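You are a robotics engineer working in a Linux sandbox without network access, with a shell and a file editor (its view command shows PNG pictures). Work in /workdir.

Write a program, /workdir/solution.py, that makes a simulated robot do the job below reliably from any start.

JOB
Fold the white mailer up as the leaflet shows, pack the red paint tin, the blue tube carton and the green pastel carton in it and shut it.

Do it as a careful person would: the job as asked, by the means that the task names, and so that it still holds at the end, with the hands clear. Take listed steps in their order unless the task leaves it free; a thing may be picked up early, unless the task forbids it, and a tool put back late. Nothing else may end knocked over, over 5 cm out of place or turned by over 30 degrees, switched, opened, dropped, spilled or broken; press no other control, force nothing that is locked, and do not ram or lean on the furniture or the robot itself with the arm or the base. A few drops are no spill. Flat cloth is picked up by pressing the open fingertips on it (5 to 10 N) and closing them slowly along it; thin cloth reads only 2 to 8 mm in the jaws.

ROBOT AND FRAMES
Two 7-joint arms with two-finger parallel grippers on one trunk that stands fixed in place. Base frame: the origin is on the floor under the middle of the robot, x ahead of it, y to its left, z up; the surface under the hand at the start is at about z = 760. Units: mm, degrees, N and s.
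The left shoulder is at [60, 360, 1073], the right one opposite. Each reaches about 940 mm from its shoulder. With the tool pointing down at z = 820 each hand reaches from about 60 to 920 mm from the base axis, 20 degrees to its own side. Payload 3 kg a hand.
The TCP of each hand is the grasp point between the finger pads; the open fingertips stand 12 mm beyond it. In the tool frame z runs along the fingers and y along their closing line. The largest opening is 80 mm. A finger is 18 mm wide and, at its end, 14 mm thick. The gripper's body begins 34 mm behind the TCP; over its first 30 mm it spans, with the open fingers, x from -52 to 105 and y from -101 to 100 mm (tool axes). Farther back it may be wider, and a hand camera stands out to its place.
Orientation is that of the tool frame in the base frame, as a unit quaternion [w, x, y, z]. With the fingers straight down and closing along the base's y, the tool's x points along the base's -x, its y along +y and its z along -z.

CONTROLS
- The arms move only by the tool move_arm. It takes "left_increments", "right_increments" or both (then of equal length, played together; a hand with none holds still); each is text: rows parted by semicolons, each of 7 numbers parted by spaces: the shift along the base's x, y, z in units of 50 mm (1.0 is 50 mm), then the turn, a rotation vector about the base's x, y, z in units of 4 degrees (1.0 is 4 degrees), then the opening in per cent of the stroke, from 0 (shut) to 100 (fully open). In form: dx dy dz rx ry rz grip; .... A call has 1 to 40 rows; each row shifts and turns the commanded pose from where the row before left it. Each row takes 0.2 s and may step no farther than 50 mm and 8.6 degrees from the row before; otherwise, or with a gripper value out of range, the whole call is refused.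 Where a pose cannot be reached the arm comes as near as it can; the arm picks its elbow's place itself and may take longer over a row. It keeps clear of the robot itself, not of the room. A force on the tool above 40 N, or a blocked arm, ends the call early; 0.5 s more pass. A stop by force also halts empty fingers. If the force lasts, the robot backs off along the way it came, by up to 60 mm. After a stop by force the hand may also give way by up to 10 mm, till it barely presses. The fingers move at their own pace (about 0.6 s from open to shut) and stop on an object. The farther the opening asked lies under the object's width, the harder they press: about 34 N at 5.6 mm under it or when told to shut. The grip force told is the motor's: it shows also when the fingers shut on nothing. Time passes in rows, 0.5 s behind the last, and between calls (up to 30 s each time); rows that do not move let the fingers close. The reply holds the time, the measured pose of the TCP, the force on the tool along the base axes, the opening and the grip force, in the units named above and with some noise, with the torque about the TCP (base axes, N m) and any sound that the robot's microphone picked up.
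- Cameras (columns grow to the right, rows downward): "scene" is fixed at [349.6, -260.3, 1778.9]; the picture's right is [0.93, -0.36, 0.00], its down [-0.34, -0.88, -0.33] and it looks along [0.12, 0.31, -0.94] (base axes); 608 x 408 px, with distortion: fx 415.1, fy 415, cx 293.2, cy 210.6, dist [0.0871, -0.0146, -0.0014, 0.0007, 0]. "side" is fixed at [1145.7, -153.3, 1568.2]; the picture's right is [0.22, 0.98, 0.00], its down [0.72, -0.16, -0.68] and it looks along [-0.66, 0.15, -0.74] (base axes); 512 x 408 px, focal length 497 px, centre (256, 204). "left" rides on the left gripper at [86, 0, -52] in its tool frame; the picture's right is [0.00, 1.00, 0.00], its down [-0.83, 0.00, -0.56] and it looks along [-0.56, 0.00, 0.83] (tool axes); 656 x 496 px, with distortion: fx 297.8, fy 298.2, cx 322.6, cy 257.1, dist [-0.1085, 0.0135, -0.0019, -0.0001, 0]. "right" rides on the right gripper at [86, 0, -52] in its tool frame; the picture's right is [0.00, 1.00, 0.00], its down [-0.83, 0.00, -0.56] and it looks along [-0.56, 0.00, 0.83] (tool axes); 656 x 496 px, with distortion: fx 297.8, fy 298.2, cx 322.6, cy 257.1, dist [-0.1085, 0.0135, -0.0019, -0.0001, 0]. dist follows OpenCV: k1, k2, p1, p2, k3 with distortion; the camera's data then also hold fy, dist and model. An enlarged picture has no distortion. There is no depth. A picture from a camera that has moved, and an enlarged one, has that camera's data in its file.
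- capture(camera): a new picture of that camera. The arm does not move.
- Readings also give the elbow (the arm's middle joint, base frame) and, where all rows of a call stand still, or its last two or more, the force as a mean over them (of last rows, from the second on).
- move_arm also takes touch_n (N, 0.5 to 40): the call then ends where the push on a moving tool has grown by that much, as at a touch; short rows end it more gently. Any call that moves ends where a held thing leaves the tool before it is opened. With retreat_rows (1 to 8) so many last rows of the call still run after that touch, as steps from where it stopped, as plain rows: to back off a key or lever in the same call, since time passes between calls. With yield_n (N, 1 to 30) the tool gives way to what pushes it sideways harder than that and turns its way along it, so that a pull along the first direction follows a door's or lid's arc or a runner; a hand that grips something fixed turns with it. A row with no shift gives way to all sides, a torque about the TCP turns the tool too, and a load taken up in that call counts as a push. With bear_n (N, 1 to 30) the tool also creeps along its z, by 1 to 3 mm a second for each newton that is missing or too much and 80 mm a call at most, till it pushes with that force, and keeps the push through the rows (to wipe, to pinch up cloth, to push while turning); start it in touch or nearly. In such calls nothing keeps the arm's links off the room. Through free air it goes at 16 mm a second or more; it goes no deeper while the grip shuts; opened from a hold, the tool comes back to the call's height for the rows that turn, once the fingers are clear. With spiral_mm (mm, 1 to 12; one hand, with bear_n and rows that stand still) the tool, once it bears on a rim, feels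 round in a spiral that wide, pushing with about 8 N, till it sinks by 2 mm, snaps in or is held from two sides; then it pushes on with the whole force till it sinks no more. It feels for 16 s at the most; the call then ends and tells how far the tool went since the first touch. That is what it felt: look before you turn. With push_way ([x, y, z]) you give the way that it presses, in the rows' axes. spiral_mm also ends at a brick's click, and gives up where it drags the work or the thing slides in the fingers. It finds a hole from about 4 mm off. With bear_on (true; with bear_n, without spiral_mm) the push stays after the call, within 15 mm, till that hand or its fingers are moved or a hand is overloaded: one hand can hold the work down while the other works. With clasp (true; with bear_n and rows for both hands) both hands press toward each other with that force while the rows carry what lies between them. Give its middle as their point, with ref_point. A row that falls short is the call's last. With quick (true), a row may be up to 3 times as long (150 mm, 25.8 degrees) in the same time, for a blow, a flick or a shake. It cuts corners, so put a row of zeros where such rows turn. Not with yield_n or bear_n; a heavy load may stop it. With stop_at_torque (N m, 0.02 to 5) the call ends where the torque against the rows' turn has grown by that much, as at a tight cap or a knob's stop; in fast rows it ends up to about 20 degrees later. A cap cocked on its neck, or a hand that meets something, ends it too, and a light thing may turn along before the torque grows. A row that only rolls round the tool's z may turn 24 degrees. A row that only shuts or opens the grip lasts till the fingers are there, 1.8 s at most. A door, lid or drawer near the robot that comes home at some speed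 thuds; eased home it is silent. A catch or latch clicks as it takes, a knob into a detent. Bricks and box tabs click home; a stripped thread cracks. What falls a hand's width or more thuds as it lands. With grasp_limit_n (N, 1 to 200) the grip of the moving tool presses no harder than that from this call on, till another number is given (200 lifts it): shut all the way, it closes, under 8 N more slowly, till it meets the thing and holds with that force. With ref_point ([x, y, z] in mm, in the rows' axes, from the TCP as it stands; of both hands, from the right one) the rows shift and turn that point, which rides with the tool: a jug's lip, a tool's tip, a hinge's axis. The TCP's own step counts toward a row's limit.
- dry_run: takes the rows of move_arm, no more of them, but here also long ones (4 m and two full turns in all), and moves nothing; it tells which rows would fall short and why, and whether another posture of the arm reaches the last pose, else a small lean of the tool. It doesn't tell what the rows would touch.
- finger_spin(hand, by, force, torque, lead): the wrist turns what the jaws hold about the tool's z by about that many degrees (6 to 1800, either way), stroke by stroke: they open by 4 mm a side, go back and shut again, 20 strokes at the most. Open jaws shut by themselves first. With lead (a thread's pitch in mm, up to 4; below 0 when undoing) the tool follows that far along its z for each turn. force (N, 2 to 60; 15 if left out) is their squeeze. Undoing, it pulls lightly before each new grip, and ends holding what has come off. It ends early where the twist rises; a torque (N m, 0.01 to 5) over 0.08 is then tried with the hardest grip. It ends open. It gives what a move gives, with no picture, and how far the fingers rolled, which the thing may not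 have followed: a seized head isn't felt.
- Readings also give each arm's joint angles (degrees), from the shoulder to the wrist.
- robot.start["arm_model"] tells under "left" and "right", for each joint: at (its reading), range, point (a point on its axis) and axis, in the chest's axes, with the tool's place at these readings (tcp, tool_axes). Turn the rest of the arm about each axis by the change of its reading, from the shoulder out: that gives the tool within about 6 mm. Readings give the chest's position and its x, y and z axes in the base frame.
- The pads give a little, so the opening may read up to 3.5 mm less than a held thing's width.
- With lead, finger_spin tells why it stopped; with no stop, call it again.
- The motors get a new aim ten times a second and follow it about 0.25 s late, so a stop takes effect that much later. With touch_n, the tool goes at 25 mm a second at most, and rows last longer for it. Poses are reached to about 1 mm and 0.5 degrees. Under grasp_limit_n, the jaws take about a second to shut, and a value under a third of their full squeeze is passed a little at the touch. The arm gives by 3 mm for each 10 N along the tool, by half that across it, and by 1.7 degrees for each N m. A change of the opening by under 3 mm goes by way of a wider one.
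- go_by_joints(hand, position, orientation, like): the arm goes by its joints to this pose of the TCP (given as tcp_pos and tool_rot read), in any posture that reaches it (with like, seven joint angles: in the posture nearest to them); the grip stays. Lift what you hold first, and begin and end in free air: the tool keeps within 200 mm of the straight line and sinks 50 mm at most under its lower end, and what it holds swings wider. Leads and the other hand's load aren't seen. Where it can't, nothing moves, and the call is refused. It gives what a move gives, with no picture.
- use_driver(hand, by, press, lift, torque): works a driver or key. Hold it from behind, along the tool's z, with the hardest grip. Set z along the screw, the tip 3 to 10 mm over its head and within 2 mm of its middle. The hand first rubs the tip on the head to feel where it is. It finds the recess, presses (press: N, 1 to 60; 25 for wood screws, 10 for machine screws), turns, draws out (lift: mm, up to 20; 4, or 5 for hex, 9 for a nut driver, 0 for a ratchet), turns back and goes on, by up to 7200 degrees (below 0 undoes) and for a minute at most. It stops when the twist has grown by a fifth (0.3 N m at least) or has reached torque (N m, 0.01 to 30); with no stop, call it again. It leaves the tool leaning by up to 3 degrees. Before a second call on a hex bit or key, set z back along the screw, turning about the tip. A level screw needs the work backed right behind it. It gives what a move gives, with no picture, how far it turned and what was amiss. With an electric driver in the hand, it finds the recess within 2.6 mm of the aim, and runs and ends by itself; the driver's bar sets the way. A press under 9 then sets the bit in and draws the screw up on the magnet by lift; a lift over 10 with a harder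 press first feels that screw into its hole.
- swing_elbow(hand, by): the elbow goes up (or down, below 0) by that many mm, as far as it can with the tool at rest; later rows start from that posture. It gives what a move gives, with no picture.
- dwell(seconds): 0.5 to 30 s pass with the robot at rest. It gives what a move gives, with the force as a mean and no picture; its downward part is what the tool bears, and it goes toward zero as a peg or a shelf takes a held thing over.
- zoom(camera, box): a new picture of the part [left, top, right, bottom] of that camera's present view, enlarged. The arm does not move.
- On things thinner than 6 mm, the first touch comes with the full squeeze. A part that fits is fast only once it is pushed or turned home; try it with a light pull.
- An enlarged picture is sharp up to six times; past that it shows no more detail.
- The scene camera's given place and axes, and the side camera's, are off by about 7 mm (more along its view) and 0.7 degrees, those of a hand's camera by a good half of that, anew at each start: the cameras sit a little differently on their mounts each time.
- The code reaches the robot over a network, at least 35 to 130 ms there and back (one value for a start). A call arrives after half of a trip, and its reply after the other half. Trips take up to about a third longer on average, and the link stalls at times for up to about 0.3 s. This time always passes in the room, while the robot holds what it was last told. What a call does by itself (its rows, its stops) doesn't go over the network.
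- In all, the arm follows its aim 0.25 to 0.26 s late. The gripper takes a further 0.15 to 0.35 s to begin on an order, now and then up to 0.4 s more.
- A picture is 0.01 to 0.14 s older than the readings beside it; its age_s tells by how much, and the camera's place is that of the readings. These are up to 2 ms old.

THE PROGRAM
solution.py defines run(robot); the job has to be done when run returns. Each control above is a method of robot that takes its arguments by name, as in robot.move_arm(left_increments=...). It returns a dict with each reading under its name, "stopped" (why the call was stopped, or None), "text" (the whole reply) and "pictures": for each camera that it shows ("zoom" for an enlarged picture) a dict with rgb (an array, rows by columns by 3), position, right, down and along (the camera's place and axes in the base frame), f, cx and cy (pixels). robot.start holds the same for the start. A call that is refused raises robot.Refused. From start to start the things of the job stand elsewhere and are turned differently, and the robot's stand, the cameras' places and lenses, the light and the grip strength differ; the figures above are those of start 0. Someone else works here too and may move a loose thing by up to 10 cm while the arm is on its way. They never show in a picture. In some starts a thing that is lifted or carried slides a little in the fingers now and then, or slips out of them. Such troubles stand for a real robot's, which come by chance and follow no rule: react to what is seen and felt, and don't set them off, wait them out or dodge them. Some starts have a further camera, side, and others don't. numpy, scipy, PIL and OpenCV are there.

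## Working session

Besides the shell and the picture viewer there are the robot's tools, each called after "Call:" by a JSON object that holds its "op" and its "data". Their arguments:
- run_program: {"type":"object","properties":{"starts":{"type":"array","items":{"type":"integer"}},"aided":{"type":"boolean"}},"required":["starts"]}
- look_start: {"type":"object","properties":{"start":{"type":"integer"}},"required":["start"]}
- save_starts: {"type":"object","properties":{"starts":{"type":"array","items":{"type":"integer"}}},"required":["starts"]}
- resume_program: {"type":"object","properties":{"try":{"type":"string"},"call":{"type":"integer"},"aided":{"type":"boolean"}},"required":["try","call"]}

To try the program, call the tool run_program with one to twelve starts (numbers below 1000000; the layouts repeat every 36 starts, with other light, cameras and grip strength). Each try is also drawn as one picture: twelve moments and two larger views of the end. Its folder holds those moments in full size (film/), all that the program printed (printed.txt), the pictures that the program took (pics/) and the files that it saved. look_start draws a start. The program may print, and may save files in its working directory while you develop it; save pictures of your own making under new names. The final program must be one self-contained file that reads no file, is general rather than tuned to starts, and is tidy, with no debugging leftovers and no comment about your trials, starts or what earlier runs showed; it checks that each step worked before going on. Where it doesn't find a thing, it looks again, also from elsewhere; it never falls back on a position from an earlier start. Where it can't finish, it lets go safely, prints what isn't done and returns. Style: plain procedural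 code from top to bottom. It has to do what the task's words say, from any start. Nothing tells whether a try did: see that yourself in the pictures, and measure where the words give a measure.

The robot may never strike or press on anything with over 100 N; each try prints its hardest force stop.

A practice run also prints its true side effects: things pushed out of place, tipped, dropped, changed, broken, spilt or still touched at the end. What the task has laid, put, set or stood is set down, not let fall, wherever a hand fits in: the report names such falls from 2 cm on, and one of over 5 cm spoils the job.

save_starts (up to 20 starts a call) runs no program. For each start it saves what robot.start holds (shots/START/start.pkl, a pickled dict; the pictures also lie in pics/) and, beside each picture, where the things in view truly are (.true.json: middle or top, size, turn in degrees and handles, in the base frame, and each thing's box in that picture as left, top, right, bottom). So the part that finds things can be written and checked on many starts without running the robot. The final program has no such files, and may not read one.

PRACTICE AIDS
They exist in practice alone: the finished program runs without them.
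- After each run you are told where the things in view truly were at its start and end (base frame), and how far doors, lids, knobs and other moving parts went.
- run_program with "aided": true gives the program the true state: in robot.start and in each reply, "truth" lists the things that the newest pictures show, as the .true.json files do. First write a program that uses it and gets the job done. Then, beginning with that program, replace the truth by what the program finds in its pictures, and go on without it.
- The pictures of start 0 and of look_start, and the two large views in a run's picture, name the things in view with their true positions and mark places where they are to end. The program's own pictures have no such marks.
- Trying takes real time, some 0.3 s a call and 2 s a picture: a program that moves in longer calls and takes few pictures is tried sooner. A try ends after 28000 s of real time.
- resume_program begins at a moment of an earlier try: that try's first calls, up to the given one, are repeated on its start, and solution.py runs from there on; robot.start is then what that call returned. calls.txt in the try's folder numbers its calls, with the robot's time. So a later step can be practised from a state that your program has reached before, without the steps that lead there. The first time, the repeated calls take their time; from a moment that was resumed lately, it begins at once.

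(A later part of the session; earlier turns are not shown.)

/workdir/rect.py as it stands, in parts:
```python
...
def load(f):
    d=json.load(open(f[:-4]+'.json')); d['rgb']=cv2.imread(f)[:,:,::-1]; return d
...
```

```bash
cd /workdir && ls && cat lib.py && cat mk.sh lg
```

```text
e1.py
e2.py
e3.py
e4.py
geo.py
hg.py
lg
lib.py
mk.sh
mont.py
pics
rect.py
runs
shots
solution.py
start0
tbl.py
tbl_.py
tl.py
v
vw.py
import numpy as np, json, cv2, pickle, time
from scipy.spatial.transform import Rotation as Rot
np.set_printoptions(precision=1, suppress=True, linewidth=160)
class S: pass
G = S()
def q2R(q): return Rot.from_quat([q[1],q[2],q[3],q[0]]).as_matrix()
def R2q(R):
    q=Rot.from_matrix(R).as_quat(); return [q[3],q[0],q[1],q[2]]
def rx(a): return Rot.from_euler('x',a,degrees=True).as_matrix()
def ry(a): return Rot.from_euler('y',a,degrees=True).as_matrix()
def rz(a): return Rot.from_euler('z',a,degrees=True).as_matrix()
DOWN=np.diag([-1.,1,-1])
def V(*a): return np.array(a,float)
def init(robot):
    G.robot=robot; G.r=robot.start; G.cmd={}; G.n=0
    for h in ('left','right'):
        G.cmd[h]=[V(*G.r[h+'_tcp_pos']),q2R(G.r[h+'_tool_rot']),min(100,max(0,G.r[h+'_gripper_width']/0.8))]
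def meas(h): return V(*G.r[h+'_tcp_pos']),q2R(G.r[h+'_tool_rot'])
def sync(h):
    G.cmd[h][0],G.cmd[h][1]=meas(h)
def seg(a,b,step,turn,n=None):
    rv=Rot.from_matrix(b[1]@a[1].T).as_rotvec()
    if n is None: n=max(1,int(np.ceil(max(np.linalg.norm(b[0]-a[0])/step,np.degrees(np.linalg.norm(rv))/turn)-1e-6)))
    return [[a[0]+(b[0]-a[0])*k/n,Rot.from_rotvec(rv*k/n).as_matrix()@a[1],b[2]] for k in range(1,n+1)]
def expand(h,wps,step,turn):
    cur=G.cmd[h]; out=[]
    for w in wps:
        w=list(w)+[None]*(3-len(w))
        t=[cur[i] if w[i] is None else w[i] for i in range(3)]; t[0]=V(*t[0])
        out+=seg(cur,t,step,turn); cur=t
    return out
def text(cur,ps):
    rows=[]
    for p in ps:
        d=(p[0]-cur[0])/50; rv=np.degrees(Rot.from_matrix(p[1]@cur[1].T).as_rotvec())/4
        rows.append(' '.join('%.5f'%x for x in [*d,*rv,p[2]])); cur=p
    return ';'.join(rows)
def move(left=None,right=None,step=40,turn=8,**kw):
    P={h:expand(h,w,step,turn) for h,w in (('left',left),('right',right)) if w}
    n=max(len(p) for p in P.values())
    for h in P: P[h]+= [P[h][-1]]*(n-len(P[h]))
    for i in range(0,n,40):
        a={h+'_increments':text(G.cmd[h],P[h][i:i+40]) for h in P}
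        G.r=G.robot.move_arm(**a,**kw); G.n+=1
        for h in P: G.cmd[h]=list(P[h][i:i+40][-1])
        if G.r['stopped']:
            log('STOPPED',G.r['stopped'][:110])
            for h in P: sync(h)
            break
    return G.r
def cap(c):
    G.n+=1; r=G.robot.capture(camera=c); G.last=r; return r['pictures'][c]
def zoom(c,box):
    G.n+=1; r=G.robot.zoom(camera=c,box=[int(x) for x in box]); G.last=r; return r['pictures']['zoom']
def truth(r=None):
    return {t['name'].replace('white mailer ',''):t for t in (r or G.r).get('truth',[])}
def mframe(r=None):
    m=truth(r)['white mailer']; G.c=V(m['centre'][0],m['centre'][1],760); G.R=rz(m['yaw']); G.yaw=m['yaw']
def W(*p): return G.c+G.R@V(*p)
def L(p): return G.R.T@(V(*p)-G.c)
def log(*a):
    with open('log.txt','a') as f: print(*a,file=f)
def fm(v,d=1): return '('+' '.join('%.*f'%(d,x) for x in v)+')'
def ang(r=None): return {(''.join(w[0] for w in k.split()) if ' ' in k else k):t['now'] for k,t in sorted(truth(r).items()) if 'now' in t and 'water' not in k}
def show(tag='',r=None,hands='lr'):
    T=truth(r); m=T.get('white mailer')
    s=' '.join('%s=%.0f'%(k,a) for k,a in ang(r).items() if abs(a)>1.5)
    f=' '.join('%s%s F%s w%.0f'%(h[0],fm(L(meas(h)[0]+12*meas(h)[1][:,2])),fm(G.R.T@V(*G.r[h+'_wrist_force'])),G.r[h+'_gripper_width']) for h in ('left','right') if h[0] in hands)
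    snd=[l for l in G.r['text'].split('\n') if 'sound' in l.lower() or 'hear' in l.lower()]
    log('#%d t%.0f %s |%s %.0f/%d| %s | %s'%(G.n,G.r['t'],tag,fm(L(m['centre']),0),m['yaw']-G.yaw,m['tilt'],s,f),*snd)
def tip(p,R): return W(*p)-R[:,2]*12
CAM_P=V(86,0,-52); CAM_R=np.array([[0,1,0],[-.8276,0,-.5613],[-.5613,0,.8276]]).T
def campose(pos,along,down):
    a=V(*along)/np.linalg.norm(along); d=V(*down); d=d-a*(a@d); d/=np.linalg.norm(d)
    R=np.stack([np.cross(d,a),d,a],1)@CAM_R.T
    R=Rot.from_matrix(R).as_matrix()
    return V(*pos)-R@CAM_P,R
#!/bin/bash
cat lib.py tbl_.py "$@" > solution.py
#!/bin/bash
# lg [n]  : log of the n newest runs
for d in $(ls -d /workdir/runs/* | sort | tail -${1:-1}); do echo "== $d"; cat $(find $d -name log.txt) | cut -c1-${2:-220}; grep -A12 Traceback $d/printed.txt; done
```

View /workdir/start0/pics/000_scene.png

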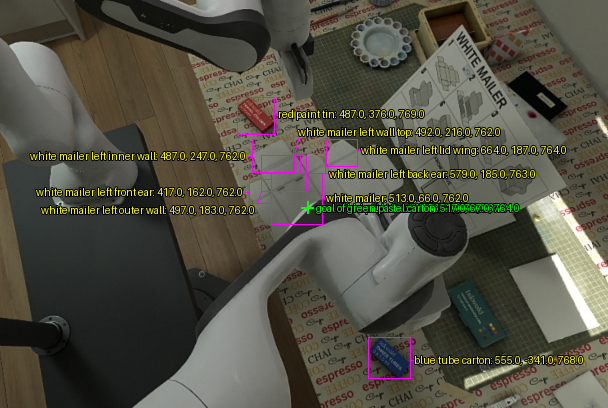

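```bash
cd /workdir && ls runs v pics | head -120; ls runs/* | head -60; cat tl.py; cat geo.py | head -60; cat hg.py | head -60
```

```text
pics:

runs:
003_start3
004_start3
005_start0
006_start0
007_start0
008_start0
008_start27
009_start0
010_start0
011_start3
012_start3
013_start3
015_start111
015_start3
015_start39
015_start75
016_start39

v:
leaf.png
m1.png
m2.png
o.png
rect_raw.png
runs/003_start3:
calls.txt
film
film.png
pics
printed.txt
solution.py

runs/004_start3:
calls.txt
film
film.png
pics
printed.txt
solution.py

runs/005_start0:
calls.txt
film
film.png
pics
printed.txt
solution.py

runs/006_start0:
calls.txt
film
film.png
pics
printed.txt
solution.py

runs/007_start0:
calls.txt
film
film.png
pics
printed.txt
solution.py

runs/008_start0:
calls.txt
film
film.png
log.txt
pics
printed.txt
solution.py

runs/008_start27:
calls.txt
film
film.png
log.txt
pics
printed.txt
solution.py

runs/009_start0:
calls.txt
import json,glob,pickle
for s in range(36):
    th={}
    for f in glob.glob(f'shots/{s}/pics/*.true.json'):
        for t in json.load(open(f))['things']: th[t['name']]=t
    st=pickle.load(open(f'shots/{s}/start.pkl','rb'))
    o=f'{s:2d} '
    for n in ['white mailer','red paint tin','blue tube carton','green pastel carton']:
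        t=th.get(n)
        o+= f"{n[:3]} {[int(x) for x in t['centre']]} {[int(x) for x in t['size']]} {t['yaw']:.0f} | " if t else n[:3]+' none | '
    print(o, list(st['pictures'])[3:], len(th))
import json,glob,numpy as np,collections
acc=collections.defaultdict(list)
for s in range(36):
    th={}
    for f in glob.glob(f'shots/{s}/pics/*.true.json'):
        for t in json.load(open(f))['things']: th[t['name']]=t
    m=th['white mailer']; a=np.radians(m['yaw']); c=np.array(m['centre']); c[2]=760
    R=np.array([[np.cos(a),-np.sin(a),0],[np.sin(a),np.cos(a),0],[0,0,1]])
    for n,t in th.items():
        if n.startswith('white mailer '):
            for k in ['centre','pivot','top']:
                if k in t: acc[n,k].append(R.T@(np.array(t[k])-c))
            if 'handles' in t: acc[n,'handle'].append(R.T@(np.array(t['handles'][0])-c))
            if 'axis' in t: acc[n,'axis'].append(R.T@np.array(t['axis']))
for k in sorted(acc): print(k,len(acc[k]),np.round(np.mean(acc[k],0),2),np.round(np.std(acc[k],0),2))
from rect import *
fs=sorted(glob.glob('runs/006_start0/pics/0*.png'))[4:]; print(fs)
def ortho(f,xr,zr,s,y=-250,g=20):
    p=load(f); xs=np.arange(xr[0],xr[1],1/s); zs=np.arange(zr[1],zr[0],-1/s); X,Z=np.meshgrid(xs,zs)
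    P=np.stack([520+X,y+0*X,950+Z],-1); uv=proj(p,P).astype(np.float32)
    o=cv2.remap(p['rgb'][:,:,::-1].copy(),uv[...,0],uv[...,1],cv2.INTER_CUBIC)
    o=np.clip(o*1.6,0,255).astype(np.uint8)
    for x in range(xr[0],xr[1],g): cv2.line(o,(int((x-xr[0])*s),0),(int((x-xr[0])*s),2000),(255,0,0),1); cv2.putText(o,str(x),(int((x-xr[0])*s)+2,12),0,.4,(0,0,255),1)
    for z in range(zr[0],zr[1],g): cv2.line(o,(0,int((zr[1]-z)*s)),(2000,int((zr[1]-z)*s)),(255,0,0),1); cv2.putText(o,str(z),(2,int((zr[1]-z)*s)-2),0,.4,(0,0,255),1)
    return o
a=np.hstack([ortho(fs[1],(-140,140),(-20,180),3),ortho(fs[4],(-140,140),(-20,180),3)])
b=np.hstack([ortho(fs[2],(-60,60),(-20,60),7,g=10),ortho(fs[5],(-60,60),(-20,60),7,g=10)])
cv2.imwrite('v/o.png',np.vstack([a,b]))
```

View /workdir/start0/pics/000_side.png

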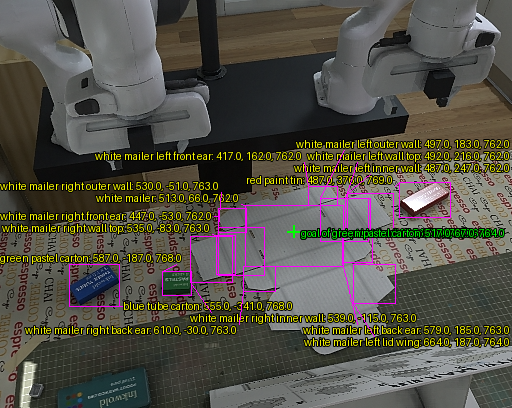

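View /workdir/v/leaf.png

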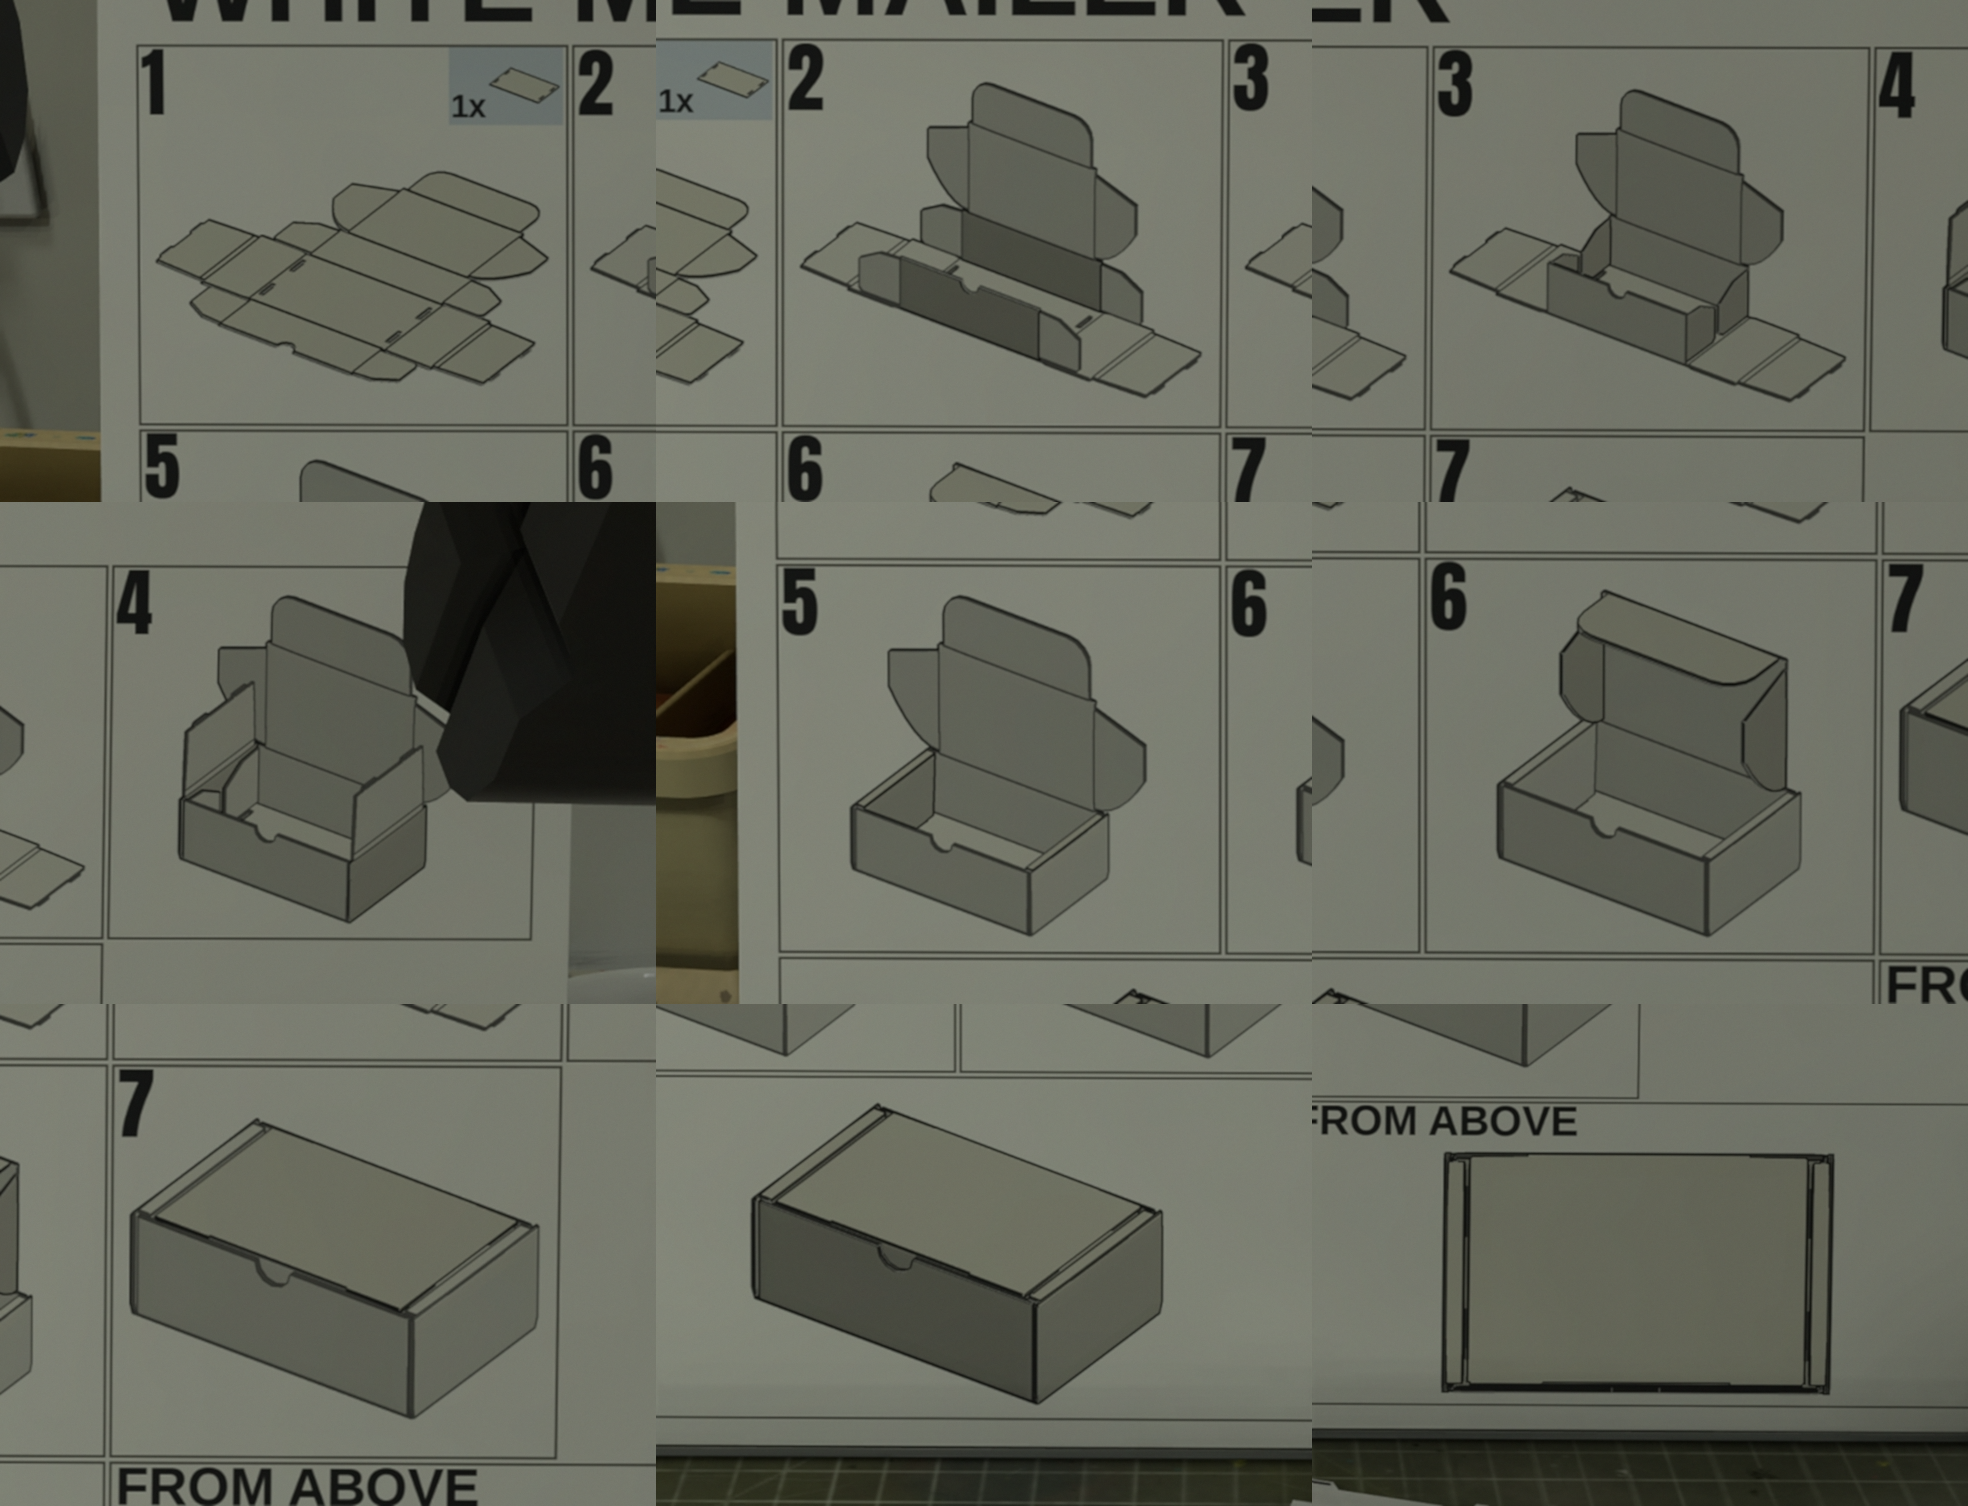

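```bash
cd /workdir && python3 tl.py; cat e4.py; cat runs/016_start39/printed.txt | head -50; python3 -c "
import pickle
s=pickle.load(open('shots/0/start.pkl','rb'))
print(s['arm_model'])
print(s.keys())
"
```

```text
 0 whi [513, 66, 762] [176, 108, 3] -82 | red [487, 376, 769] [110, 44, 18] -70 | blu [555, -341, 768] [82, 42, 17] -64 | gre [587, -187, 768] [52, 40, 17] -100 |  ['side'] 16
 1 whi [452, 85, 762] [176, 108, 3] -53 | red [479, 394, 769] [110, 44, 18] 157 | blu [404, -209, 768] [82, 42, 17] -29 | gre [550, -384, 768] [52, 40, 17] 176 |  ['side'] 16
 2 whi [528, -17, 763] [176, 108, 3] -121 | red [572, 269, 769] [110, 44, 18] 0 | blu [578, -457, 768] [82, 42, 17] -168 | gre [555, -338, 768] [52, 40, 17] 148 |  ['side'] 16
 3 whi [639, 137, 763] [176, 108, 3] 167 | red [583, 538, 769] [110, 44, 18] 55 | blu [557, -331, 768] [82, 42, 17] 46 | gre [642, -192, 768] [52, 40, 17] 151 |  ['side'] 16
 4 whi [563, 79, 762] [176, 108, 3] -106 | red [505, 469, 769] [110, 44, 18] -141 | blu [467, -309, 768] [82, 42, 17] 108 | gre [588, -251, 768] [52, 40, 17] 73 |  ['side'] 16
 5 whi [634, -23, 763] [176, 108, 3] -56 | red [554, 426, 769] [110, 44, 18] 42 | blu [559, -257, 768] [82, 42, 17] 50 | gre [559, -392, 768] [52, 40, 17] 17 |  ['side'] 16
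 6 whi [576, -128, 762] [176, 108, 3] -113 | red [617, 225, 769] [110, 44, 18] 160 | blu [648, -376, 768] [82, 42, 17] 116 | gre [635, -499, 768] [52, 40, 17] 14 |  ['side'] 16
 7 whi [607, -37, 762] [176, 108, 3] -64 | red [697, 279, 769] [110, 44, 18] -41 | blu [518, -388, 768] [82, 42, 17] -180 | gre [519, -197, 768] [52, 40, 17] 124 |  ['side'] 16
 8 whi [648, -182, 763] [176, 108, 3] -30 | red [651, 191, 769] [110, 44, 18] -37 | blu [531, -389, 768] [82, 42, 17] -176 | gre [672, -416, 768] [52, 40, 17] 103 |  ['side'] 16
 9 whi [538, 44, 762] [176, 108, 3] -95 | red [552, 452, 769] [110, 44, 18] -18 | blu [450, -335, 768] [82, 42, 17] -105 | gre [586, -369, 768] [52, 40, 17] -138 |  ['side'] 16
10 whi [526, 62, 762] [176, 108, 3] -95 | red [585, 387, 769] [110, 44, 18] 145 | blu [496, -300, 768] [82, 42, 17] -87 | gre [593, -251, 768] [52, 40, 17] 107 |  ['side'] 16
11 whi [564, -32, 763] [176, 108, 3] -100 | red [497, 306, 769] [110, 44, 18] -39 | blu [565, -315, 768] [82, 42, 17] 154 | gre [619, -230, 768] [52, 40, 17] -17 |  ['side'] 16
12 whi [509, 77, 762] [176, 108, 3] 153 | red [544, 270, 769] [110, 44, 18] 122 | blu [437, -239, 768] [82, 42, 17] 166 | gre [635, -289, 770] [52, 40, 17] -163 |  ['side'] 16
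13 whi [730, -18, 763] [176, 108, 3] 100 | red [555, 280, 769] [110, 44, 18] -167 | blu [652, -274, 768] [82, 42, 17] 170 | gre [707, -358, 768] [52, 40, 17] -3 |  ['side'] 16
14 whi [507, -26, 762] [176, 108, 3] -88 | red [473, 322, 769] [110, 44, 18] 17 | blu [634, -224, 770] [82, 42, 17] 128 | gre [533, -346, 768] [52, 40, 17] 22 |  ['side'] 16
15 whi [627, -79, 763] [176, 108, 3] 64 | red [543, 326, 769] [110, 44, 18] -161 | blu [674, -318, 770] [82, 42, 17] -27 | gre [512, -365, 768] [52, 40, 17] 165 |  ['side'] 16
16 whi [546, 57, 763] [176, 108, 3] -31 | red [416, 517, 769] [110, 44, 18] -173 | blu [552, -134, 768] [82, 42, 17] -24 | gre [426, -140, 768] [52, 40, 17] 103 |  ['side'] 16
17 whi [586, 66, 762] [176, 108, 3] -69 | red [675, 445, 769] [110, 44, 18] -125 | blu [582, -346, 768] [82, 42, 17] 173 | gre [623, -214, 768] [52, 40, 17] -133 |  ['side'] 16
18 whi [596, -25, 763] [176, 108, 3] -41 | red [504, 390, 769] [110, 44, 18] 167 | blu [527, -216, 768] [82, 42, 17] 25 | gre [650, -241, 768] [52, 40, 17] 162 |  ['side'] 16
19 whi [593, 100, 762] [176, 108, 3] -58 | red [622, 535, 769] [110, 44, 18] -32 | blu [623, -167, 768] [82, 42, 17] 85 | gre [550, -206, 768] [52, 40, 17] 152 |  ['side'] 16
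20 whi [563, 165, 763] [176, 108, 3] -43 | red [510, 418, 769] [110, 44, 18] -147 | blu [455, -312, 768] [82, 42, 17] 124 | gre [549, -266, 768] [52, 40, 17] -46 |  ['side'] 16
21 whi [630, 137, 762] [176, 108, 3] -82 | red [561, 492, 769] [110, 44, 18] 27 | blu [582, -132, 768] [82, 42, 17] -21 | gre [696, -219, 768] [52, 40, 17] 56 |  ['side'] 16
22 whi [541, 84, 762] [176, 108, 3] -102 | red [608, 398, 769] [110, 44, 18] -53 | blu [503, -311, 768] [82, 42, 17] -47 | gre [633, -176, 768] [52, 40, 17] 174 |  ['side'] 16
23 whi [611, 88, 762] [176, 108, 3] -71 | red [678, 423, 769] [110, 44, 18] -80 | blu [623, -274, 768] [82, 42, 17] 114 | gre [545, -121, 768] [52, 40, 17] -53 |  ['side'] 16
24 whi [577, -24, 762] [176, 108, 3] -82 | red [482, 250, 769] [110, 44, 18] 87 | blu [464, -334, 768] [82, 42, 17] 76 | gre [643, -328, 768] [52, 40, 17] 87 |  ['side'] 16
25 whi [485, 31, 762] [176, 108, 3] -126 | red [464, 255, 769] [110, 44, 18] 115 | blu [452, -254, 768] [82, 42, 17] -120 | gre [541, -373, 768] [52, 40, 17] 7 |  ['side'] 16
26 whi [609, 6, 763] [176, 108, 3] -151 | red [578, 418, 769] [110, 44, 18] -71 | blu [500, -422, 768] [82, 42, 17] -129 | gre [619, -305, 768] [52, 40, 17] 40 |  ['side'] 16
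27 whi [585, 0, 762] [176, 108, 3] -82 | red [506, 374, 769] [110, 44, 18] -153 | blu [621, -275, 768] [82, 42, 17] 155 | gre [509, -214, 768] [52, 40, 17] 173 |  ['side'] 16
28 whi [595, 13, 763] [176, 108, 3] 47 | red [583, 303, 769] [110, 44, 18] -57 | blu [517, -254, 768] [82, 42, 17] 87 | gre [620, -414, 768] [52, 40, 17] 124 |  ['side'] 16
29 whi [495, -130, 762] [176, 108, 3] -73 | red [499, 245, 769] [110, 44, 18] 74 | blu [417, -440, 768] [82, 42, 17] -48 | gre [594, -438, 768] [52, 40, 17] -108 |  ['side'] 16
30 whi [601, 30, 762] [176, 108, 3] -75 | red [627, 329, 769] [110, 44, 18] 164 | blu [720, -174, 770] [82, 42, 17] 52 | gre [556, -348, 768] [52, 40, 17] -126 |  ['side'] 16
31 whi [715, 22, 763] [176, 108, 3] 130 | red [621, 285, 769] [110, 44, 18] -74 | blu [610, -366, 768] [82, 42, 17] -157 | gre [577, -242, 768] [52, 40, 17] -80 |  ['side'] 16
32 whi [592, 98, 762] [176, 108, 3] -57 | red [594, 409, 769] [110, 44, 18] 113 | blu [577, -151, 768] [82, 42, 17] -111 | gre [687, -281, 768] [52, 40, 17] 101 |  ['side'] 16
33 whi [448, -141, 762] [176, 108, 3] -79 | red [387, 203, 769] [110, 44, 18] 2 | blu [454, -410, 768] [82, 42, 17] -153 | gre [359, -464, 768] [52, 40, 17] -89 |  ['side'] 16
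34 whi [609, -60, 762] [176, 108, 3] -65 | red [640, 210, 769] [110, 44, 18] 37 | blu [624, -403, 768] [82, 42, 17] -139 | gre [640, -499, 768] [52, 40, 17] -38 |  ['side'] 16
35 whi [500, -18, 762] [176, 108, 3] -144 | red [479, 255, 769] [110, 44, 18] -143 | blu [429, -276, 768] [82, 42, 17] -86 | gre [559, -330, 768] [52, 40, 17] -68 |  ['side'] 16
def mean(tag,n=1.2):
    G.r=G.robot.dwell(seconds=n); G.n+=1; show(tag,hands='l')
def run(robot):
    init(robot); mframe(); G.cmd['right'][2]=100; G.cmd['left'][2]=0
    B=G.R@rx(-1)@rz(90)@DOWN
    Bt=lambda b: G.R@rx(b)@rz(90)@DOWN
    X=56; show('start')
    move(left=[(tip((X,-125,25),B),B)],step=4); show('let go',hands='l')
    move(left=[(tip((X,-128,3),B),B),(tip((X,-124,3),B),B)],step=8)
    r=move(left=[()]*6,bear_n=9,push_way=list(G.R[:,1])); show('edge',hands='l')
    sync('left'); p=L(meas('left')[0]+12*B[:,2]); y=p[1]; z=p[2]
    P=lambda a,b:(tip((X,y+58.5*(1-np.cos(np.radians(a))),z+58.5*np.sin(np.radians(a))-7),Bt(b)),Bt(b))
    move(left=[P(15,0),P(25,5),P(35,10),P(45,15)],step=3,bear_n=8,push_way=list(G.R[:,1])); show('arc',hands='l')
    sync('left'); B2=Bt(18)
    for yy,zz in ((-80,32),(-63,30),(-52,30),(-42,30),(-33,27),(-28,18),(-24,10)):
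        move(left=[(tip((X,yy,zz),B2),B2)],step=7); mean('sweep')
        move(left=[(tip((X,yy-12,zz+12),B2),),(tip((X,-104,27),B2),)],step=16); show('back',hands='l')
    mean('dwell',6)
{'left': {'at': [6.23, -10.6, 5.79, 129.0, 1.21, 61.56, 11.34], 'range': [[-164.0, 164.0], [-99.0, 99.0], [-164.0, 164.0], [6.0, 174.0], [-164.0, 164.0], [-33.0, 179.0], [-209.0, 119.0]], 'point': [[60.0, 360.0, 0.0], [60.0, 360.0, 0.0], [2.2, 366.3, 310.6], [81.5, 349.3, 325.7], [450.7, 273.4, 215.3], [450.7, 273.4, 215.3], [537.0, 256.1, 108.3]], 'axis': [[0.0, 0.0, -1.0], [0.1086, 0.9941, 0.0], [0.1828, -0.02, -0.9829], [0.2065, 0.9783, 0.0185], [-0.8621, 0.173, 0.4763], [0.1967, 0.9805, -0.0001], [0.0001, 0.0, 1.0]], 'slides': [False, False, False, False, False, False, False], 'tcp': [537.0, 256.1, 8.3], 'tool_axes': [[-1.0, 0.0001, 0.0001], [0.0001, 1.0, 0.0], [-0.0001, 0.0, -1.0]]}, 'right': {'at': [13.66, -4.42, 5.04, 124.9, 0.45, 59.49, 18.47], 'range': [[-164.0, 164.0], [-99.0, 99.0], [-164.0, 164.0], [6.0, 174.0], [-164.0, 164.0], [-33.0, 179.0], [-209.0, 119.0]], 'point': [[60.0, -360.0, 0.0], [60.0, -360.0, 0.0], [36.4, -365.7, 315.1], [114.3, -339.4, 321.4], [467.6, -220.8, 197.6], [467.6, -220.8, 197.6], [551.1, -192.9, 90.6]], 'axis': [[0.0, 0.0, 1.0], [-0.2361, 0.9717, 0.0], [-0.0748, -0.0182, 0.997], [-0.3203, 0.9473, -0.0068], [0.8173, 0.2727, -0.5076], [-0.3165, 0.9486, 0.0], [0.0001, 0.0, -1.0]], 'slides': [False, False, False, False, False, False, False], 'tcp': [551.1, -192.9, -9.4], 'tool_axes': [[-1.0, 0.0002, -0.0001], [0.0002, 1.0, 0.0], [0.0001, 0.0, -1.0]]}}
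dict_keys(['stopped', 'text', 't', 'left_tcp_pos', 'left_tool_rot', 'left_wrist_force', 'left_torque', 'left_gripper_width', 'left_finger_force', 'left_joint angles', 'left_elbow', 'right_tcp_pos', 'right_tool_rot', 'right_wrist_force', 'right_torque', 'right_gripper_width', 'right_finger_force', 'right_joint angles', 'right_elbow', 'chest position', 'chest axes', 'pictures', 'arm_model'])
```

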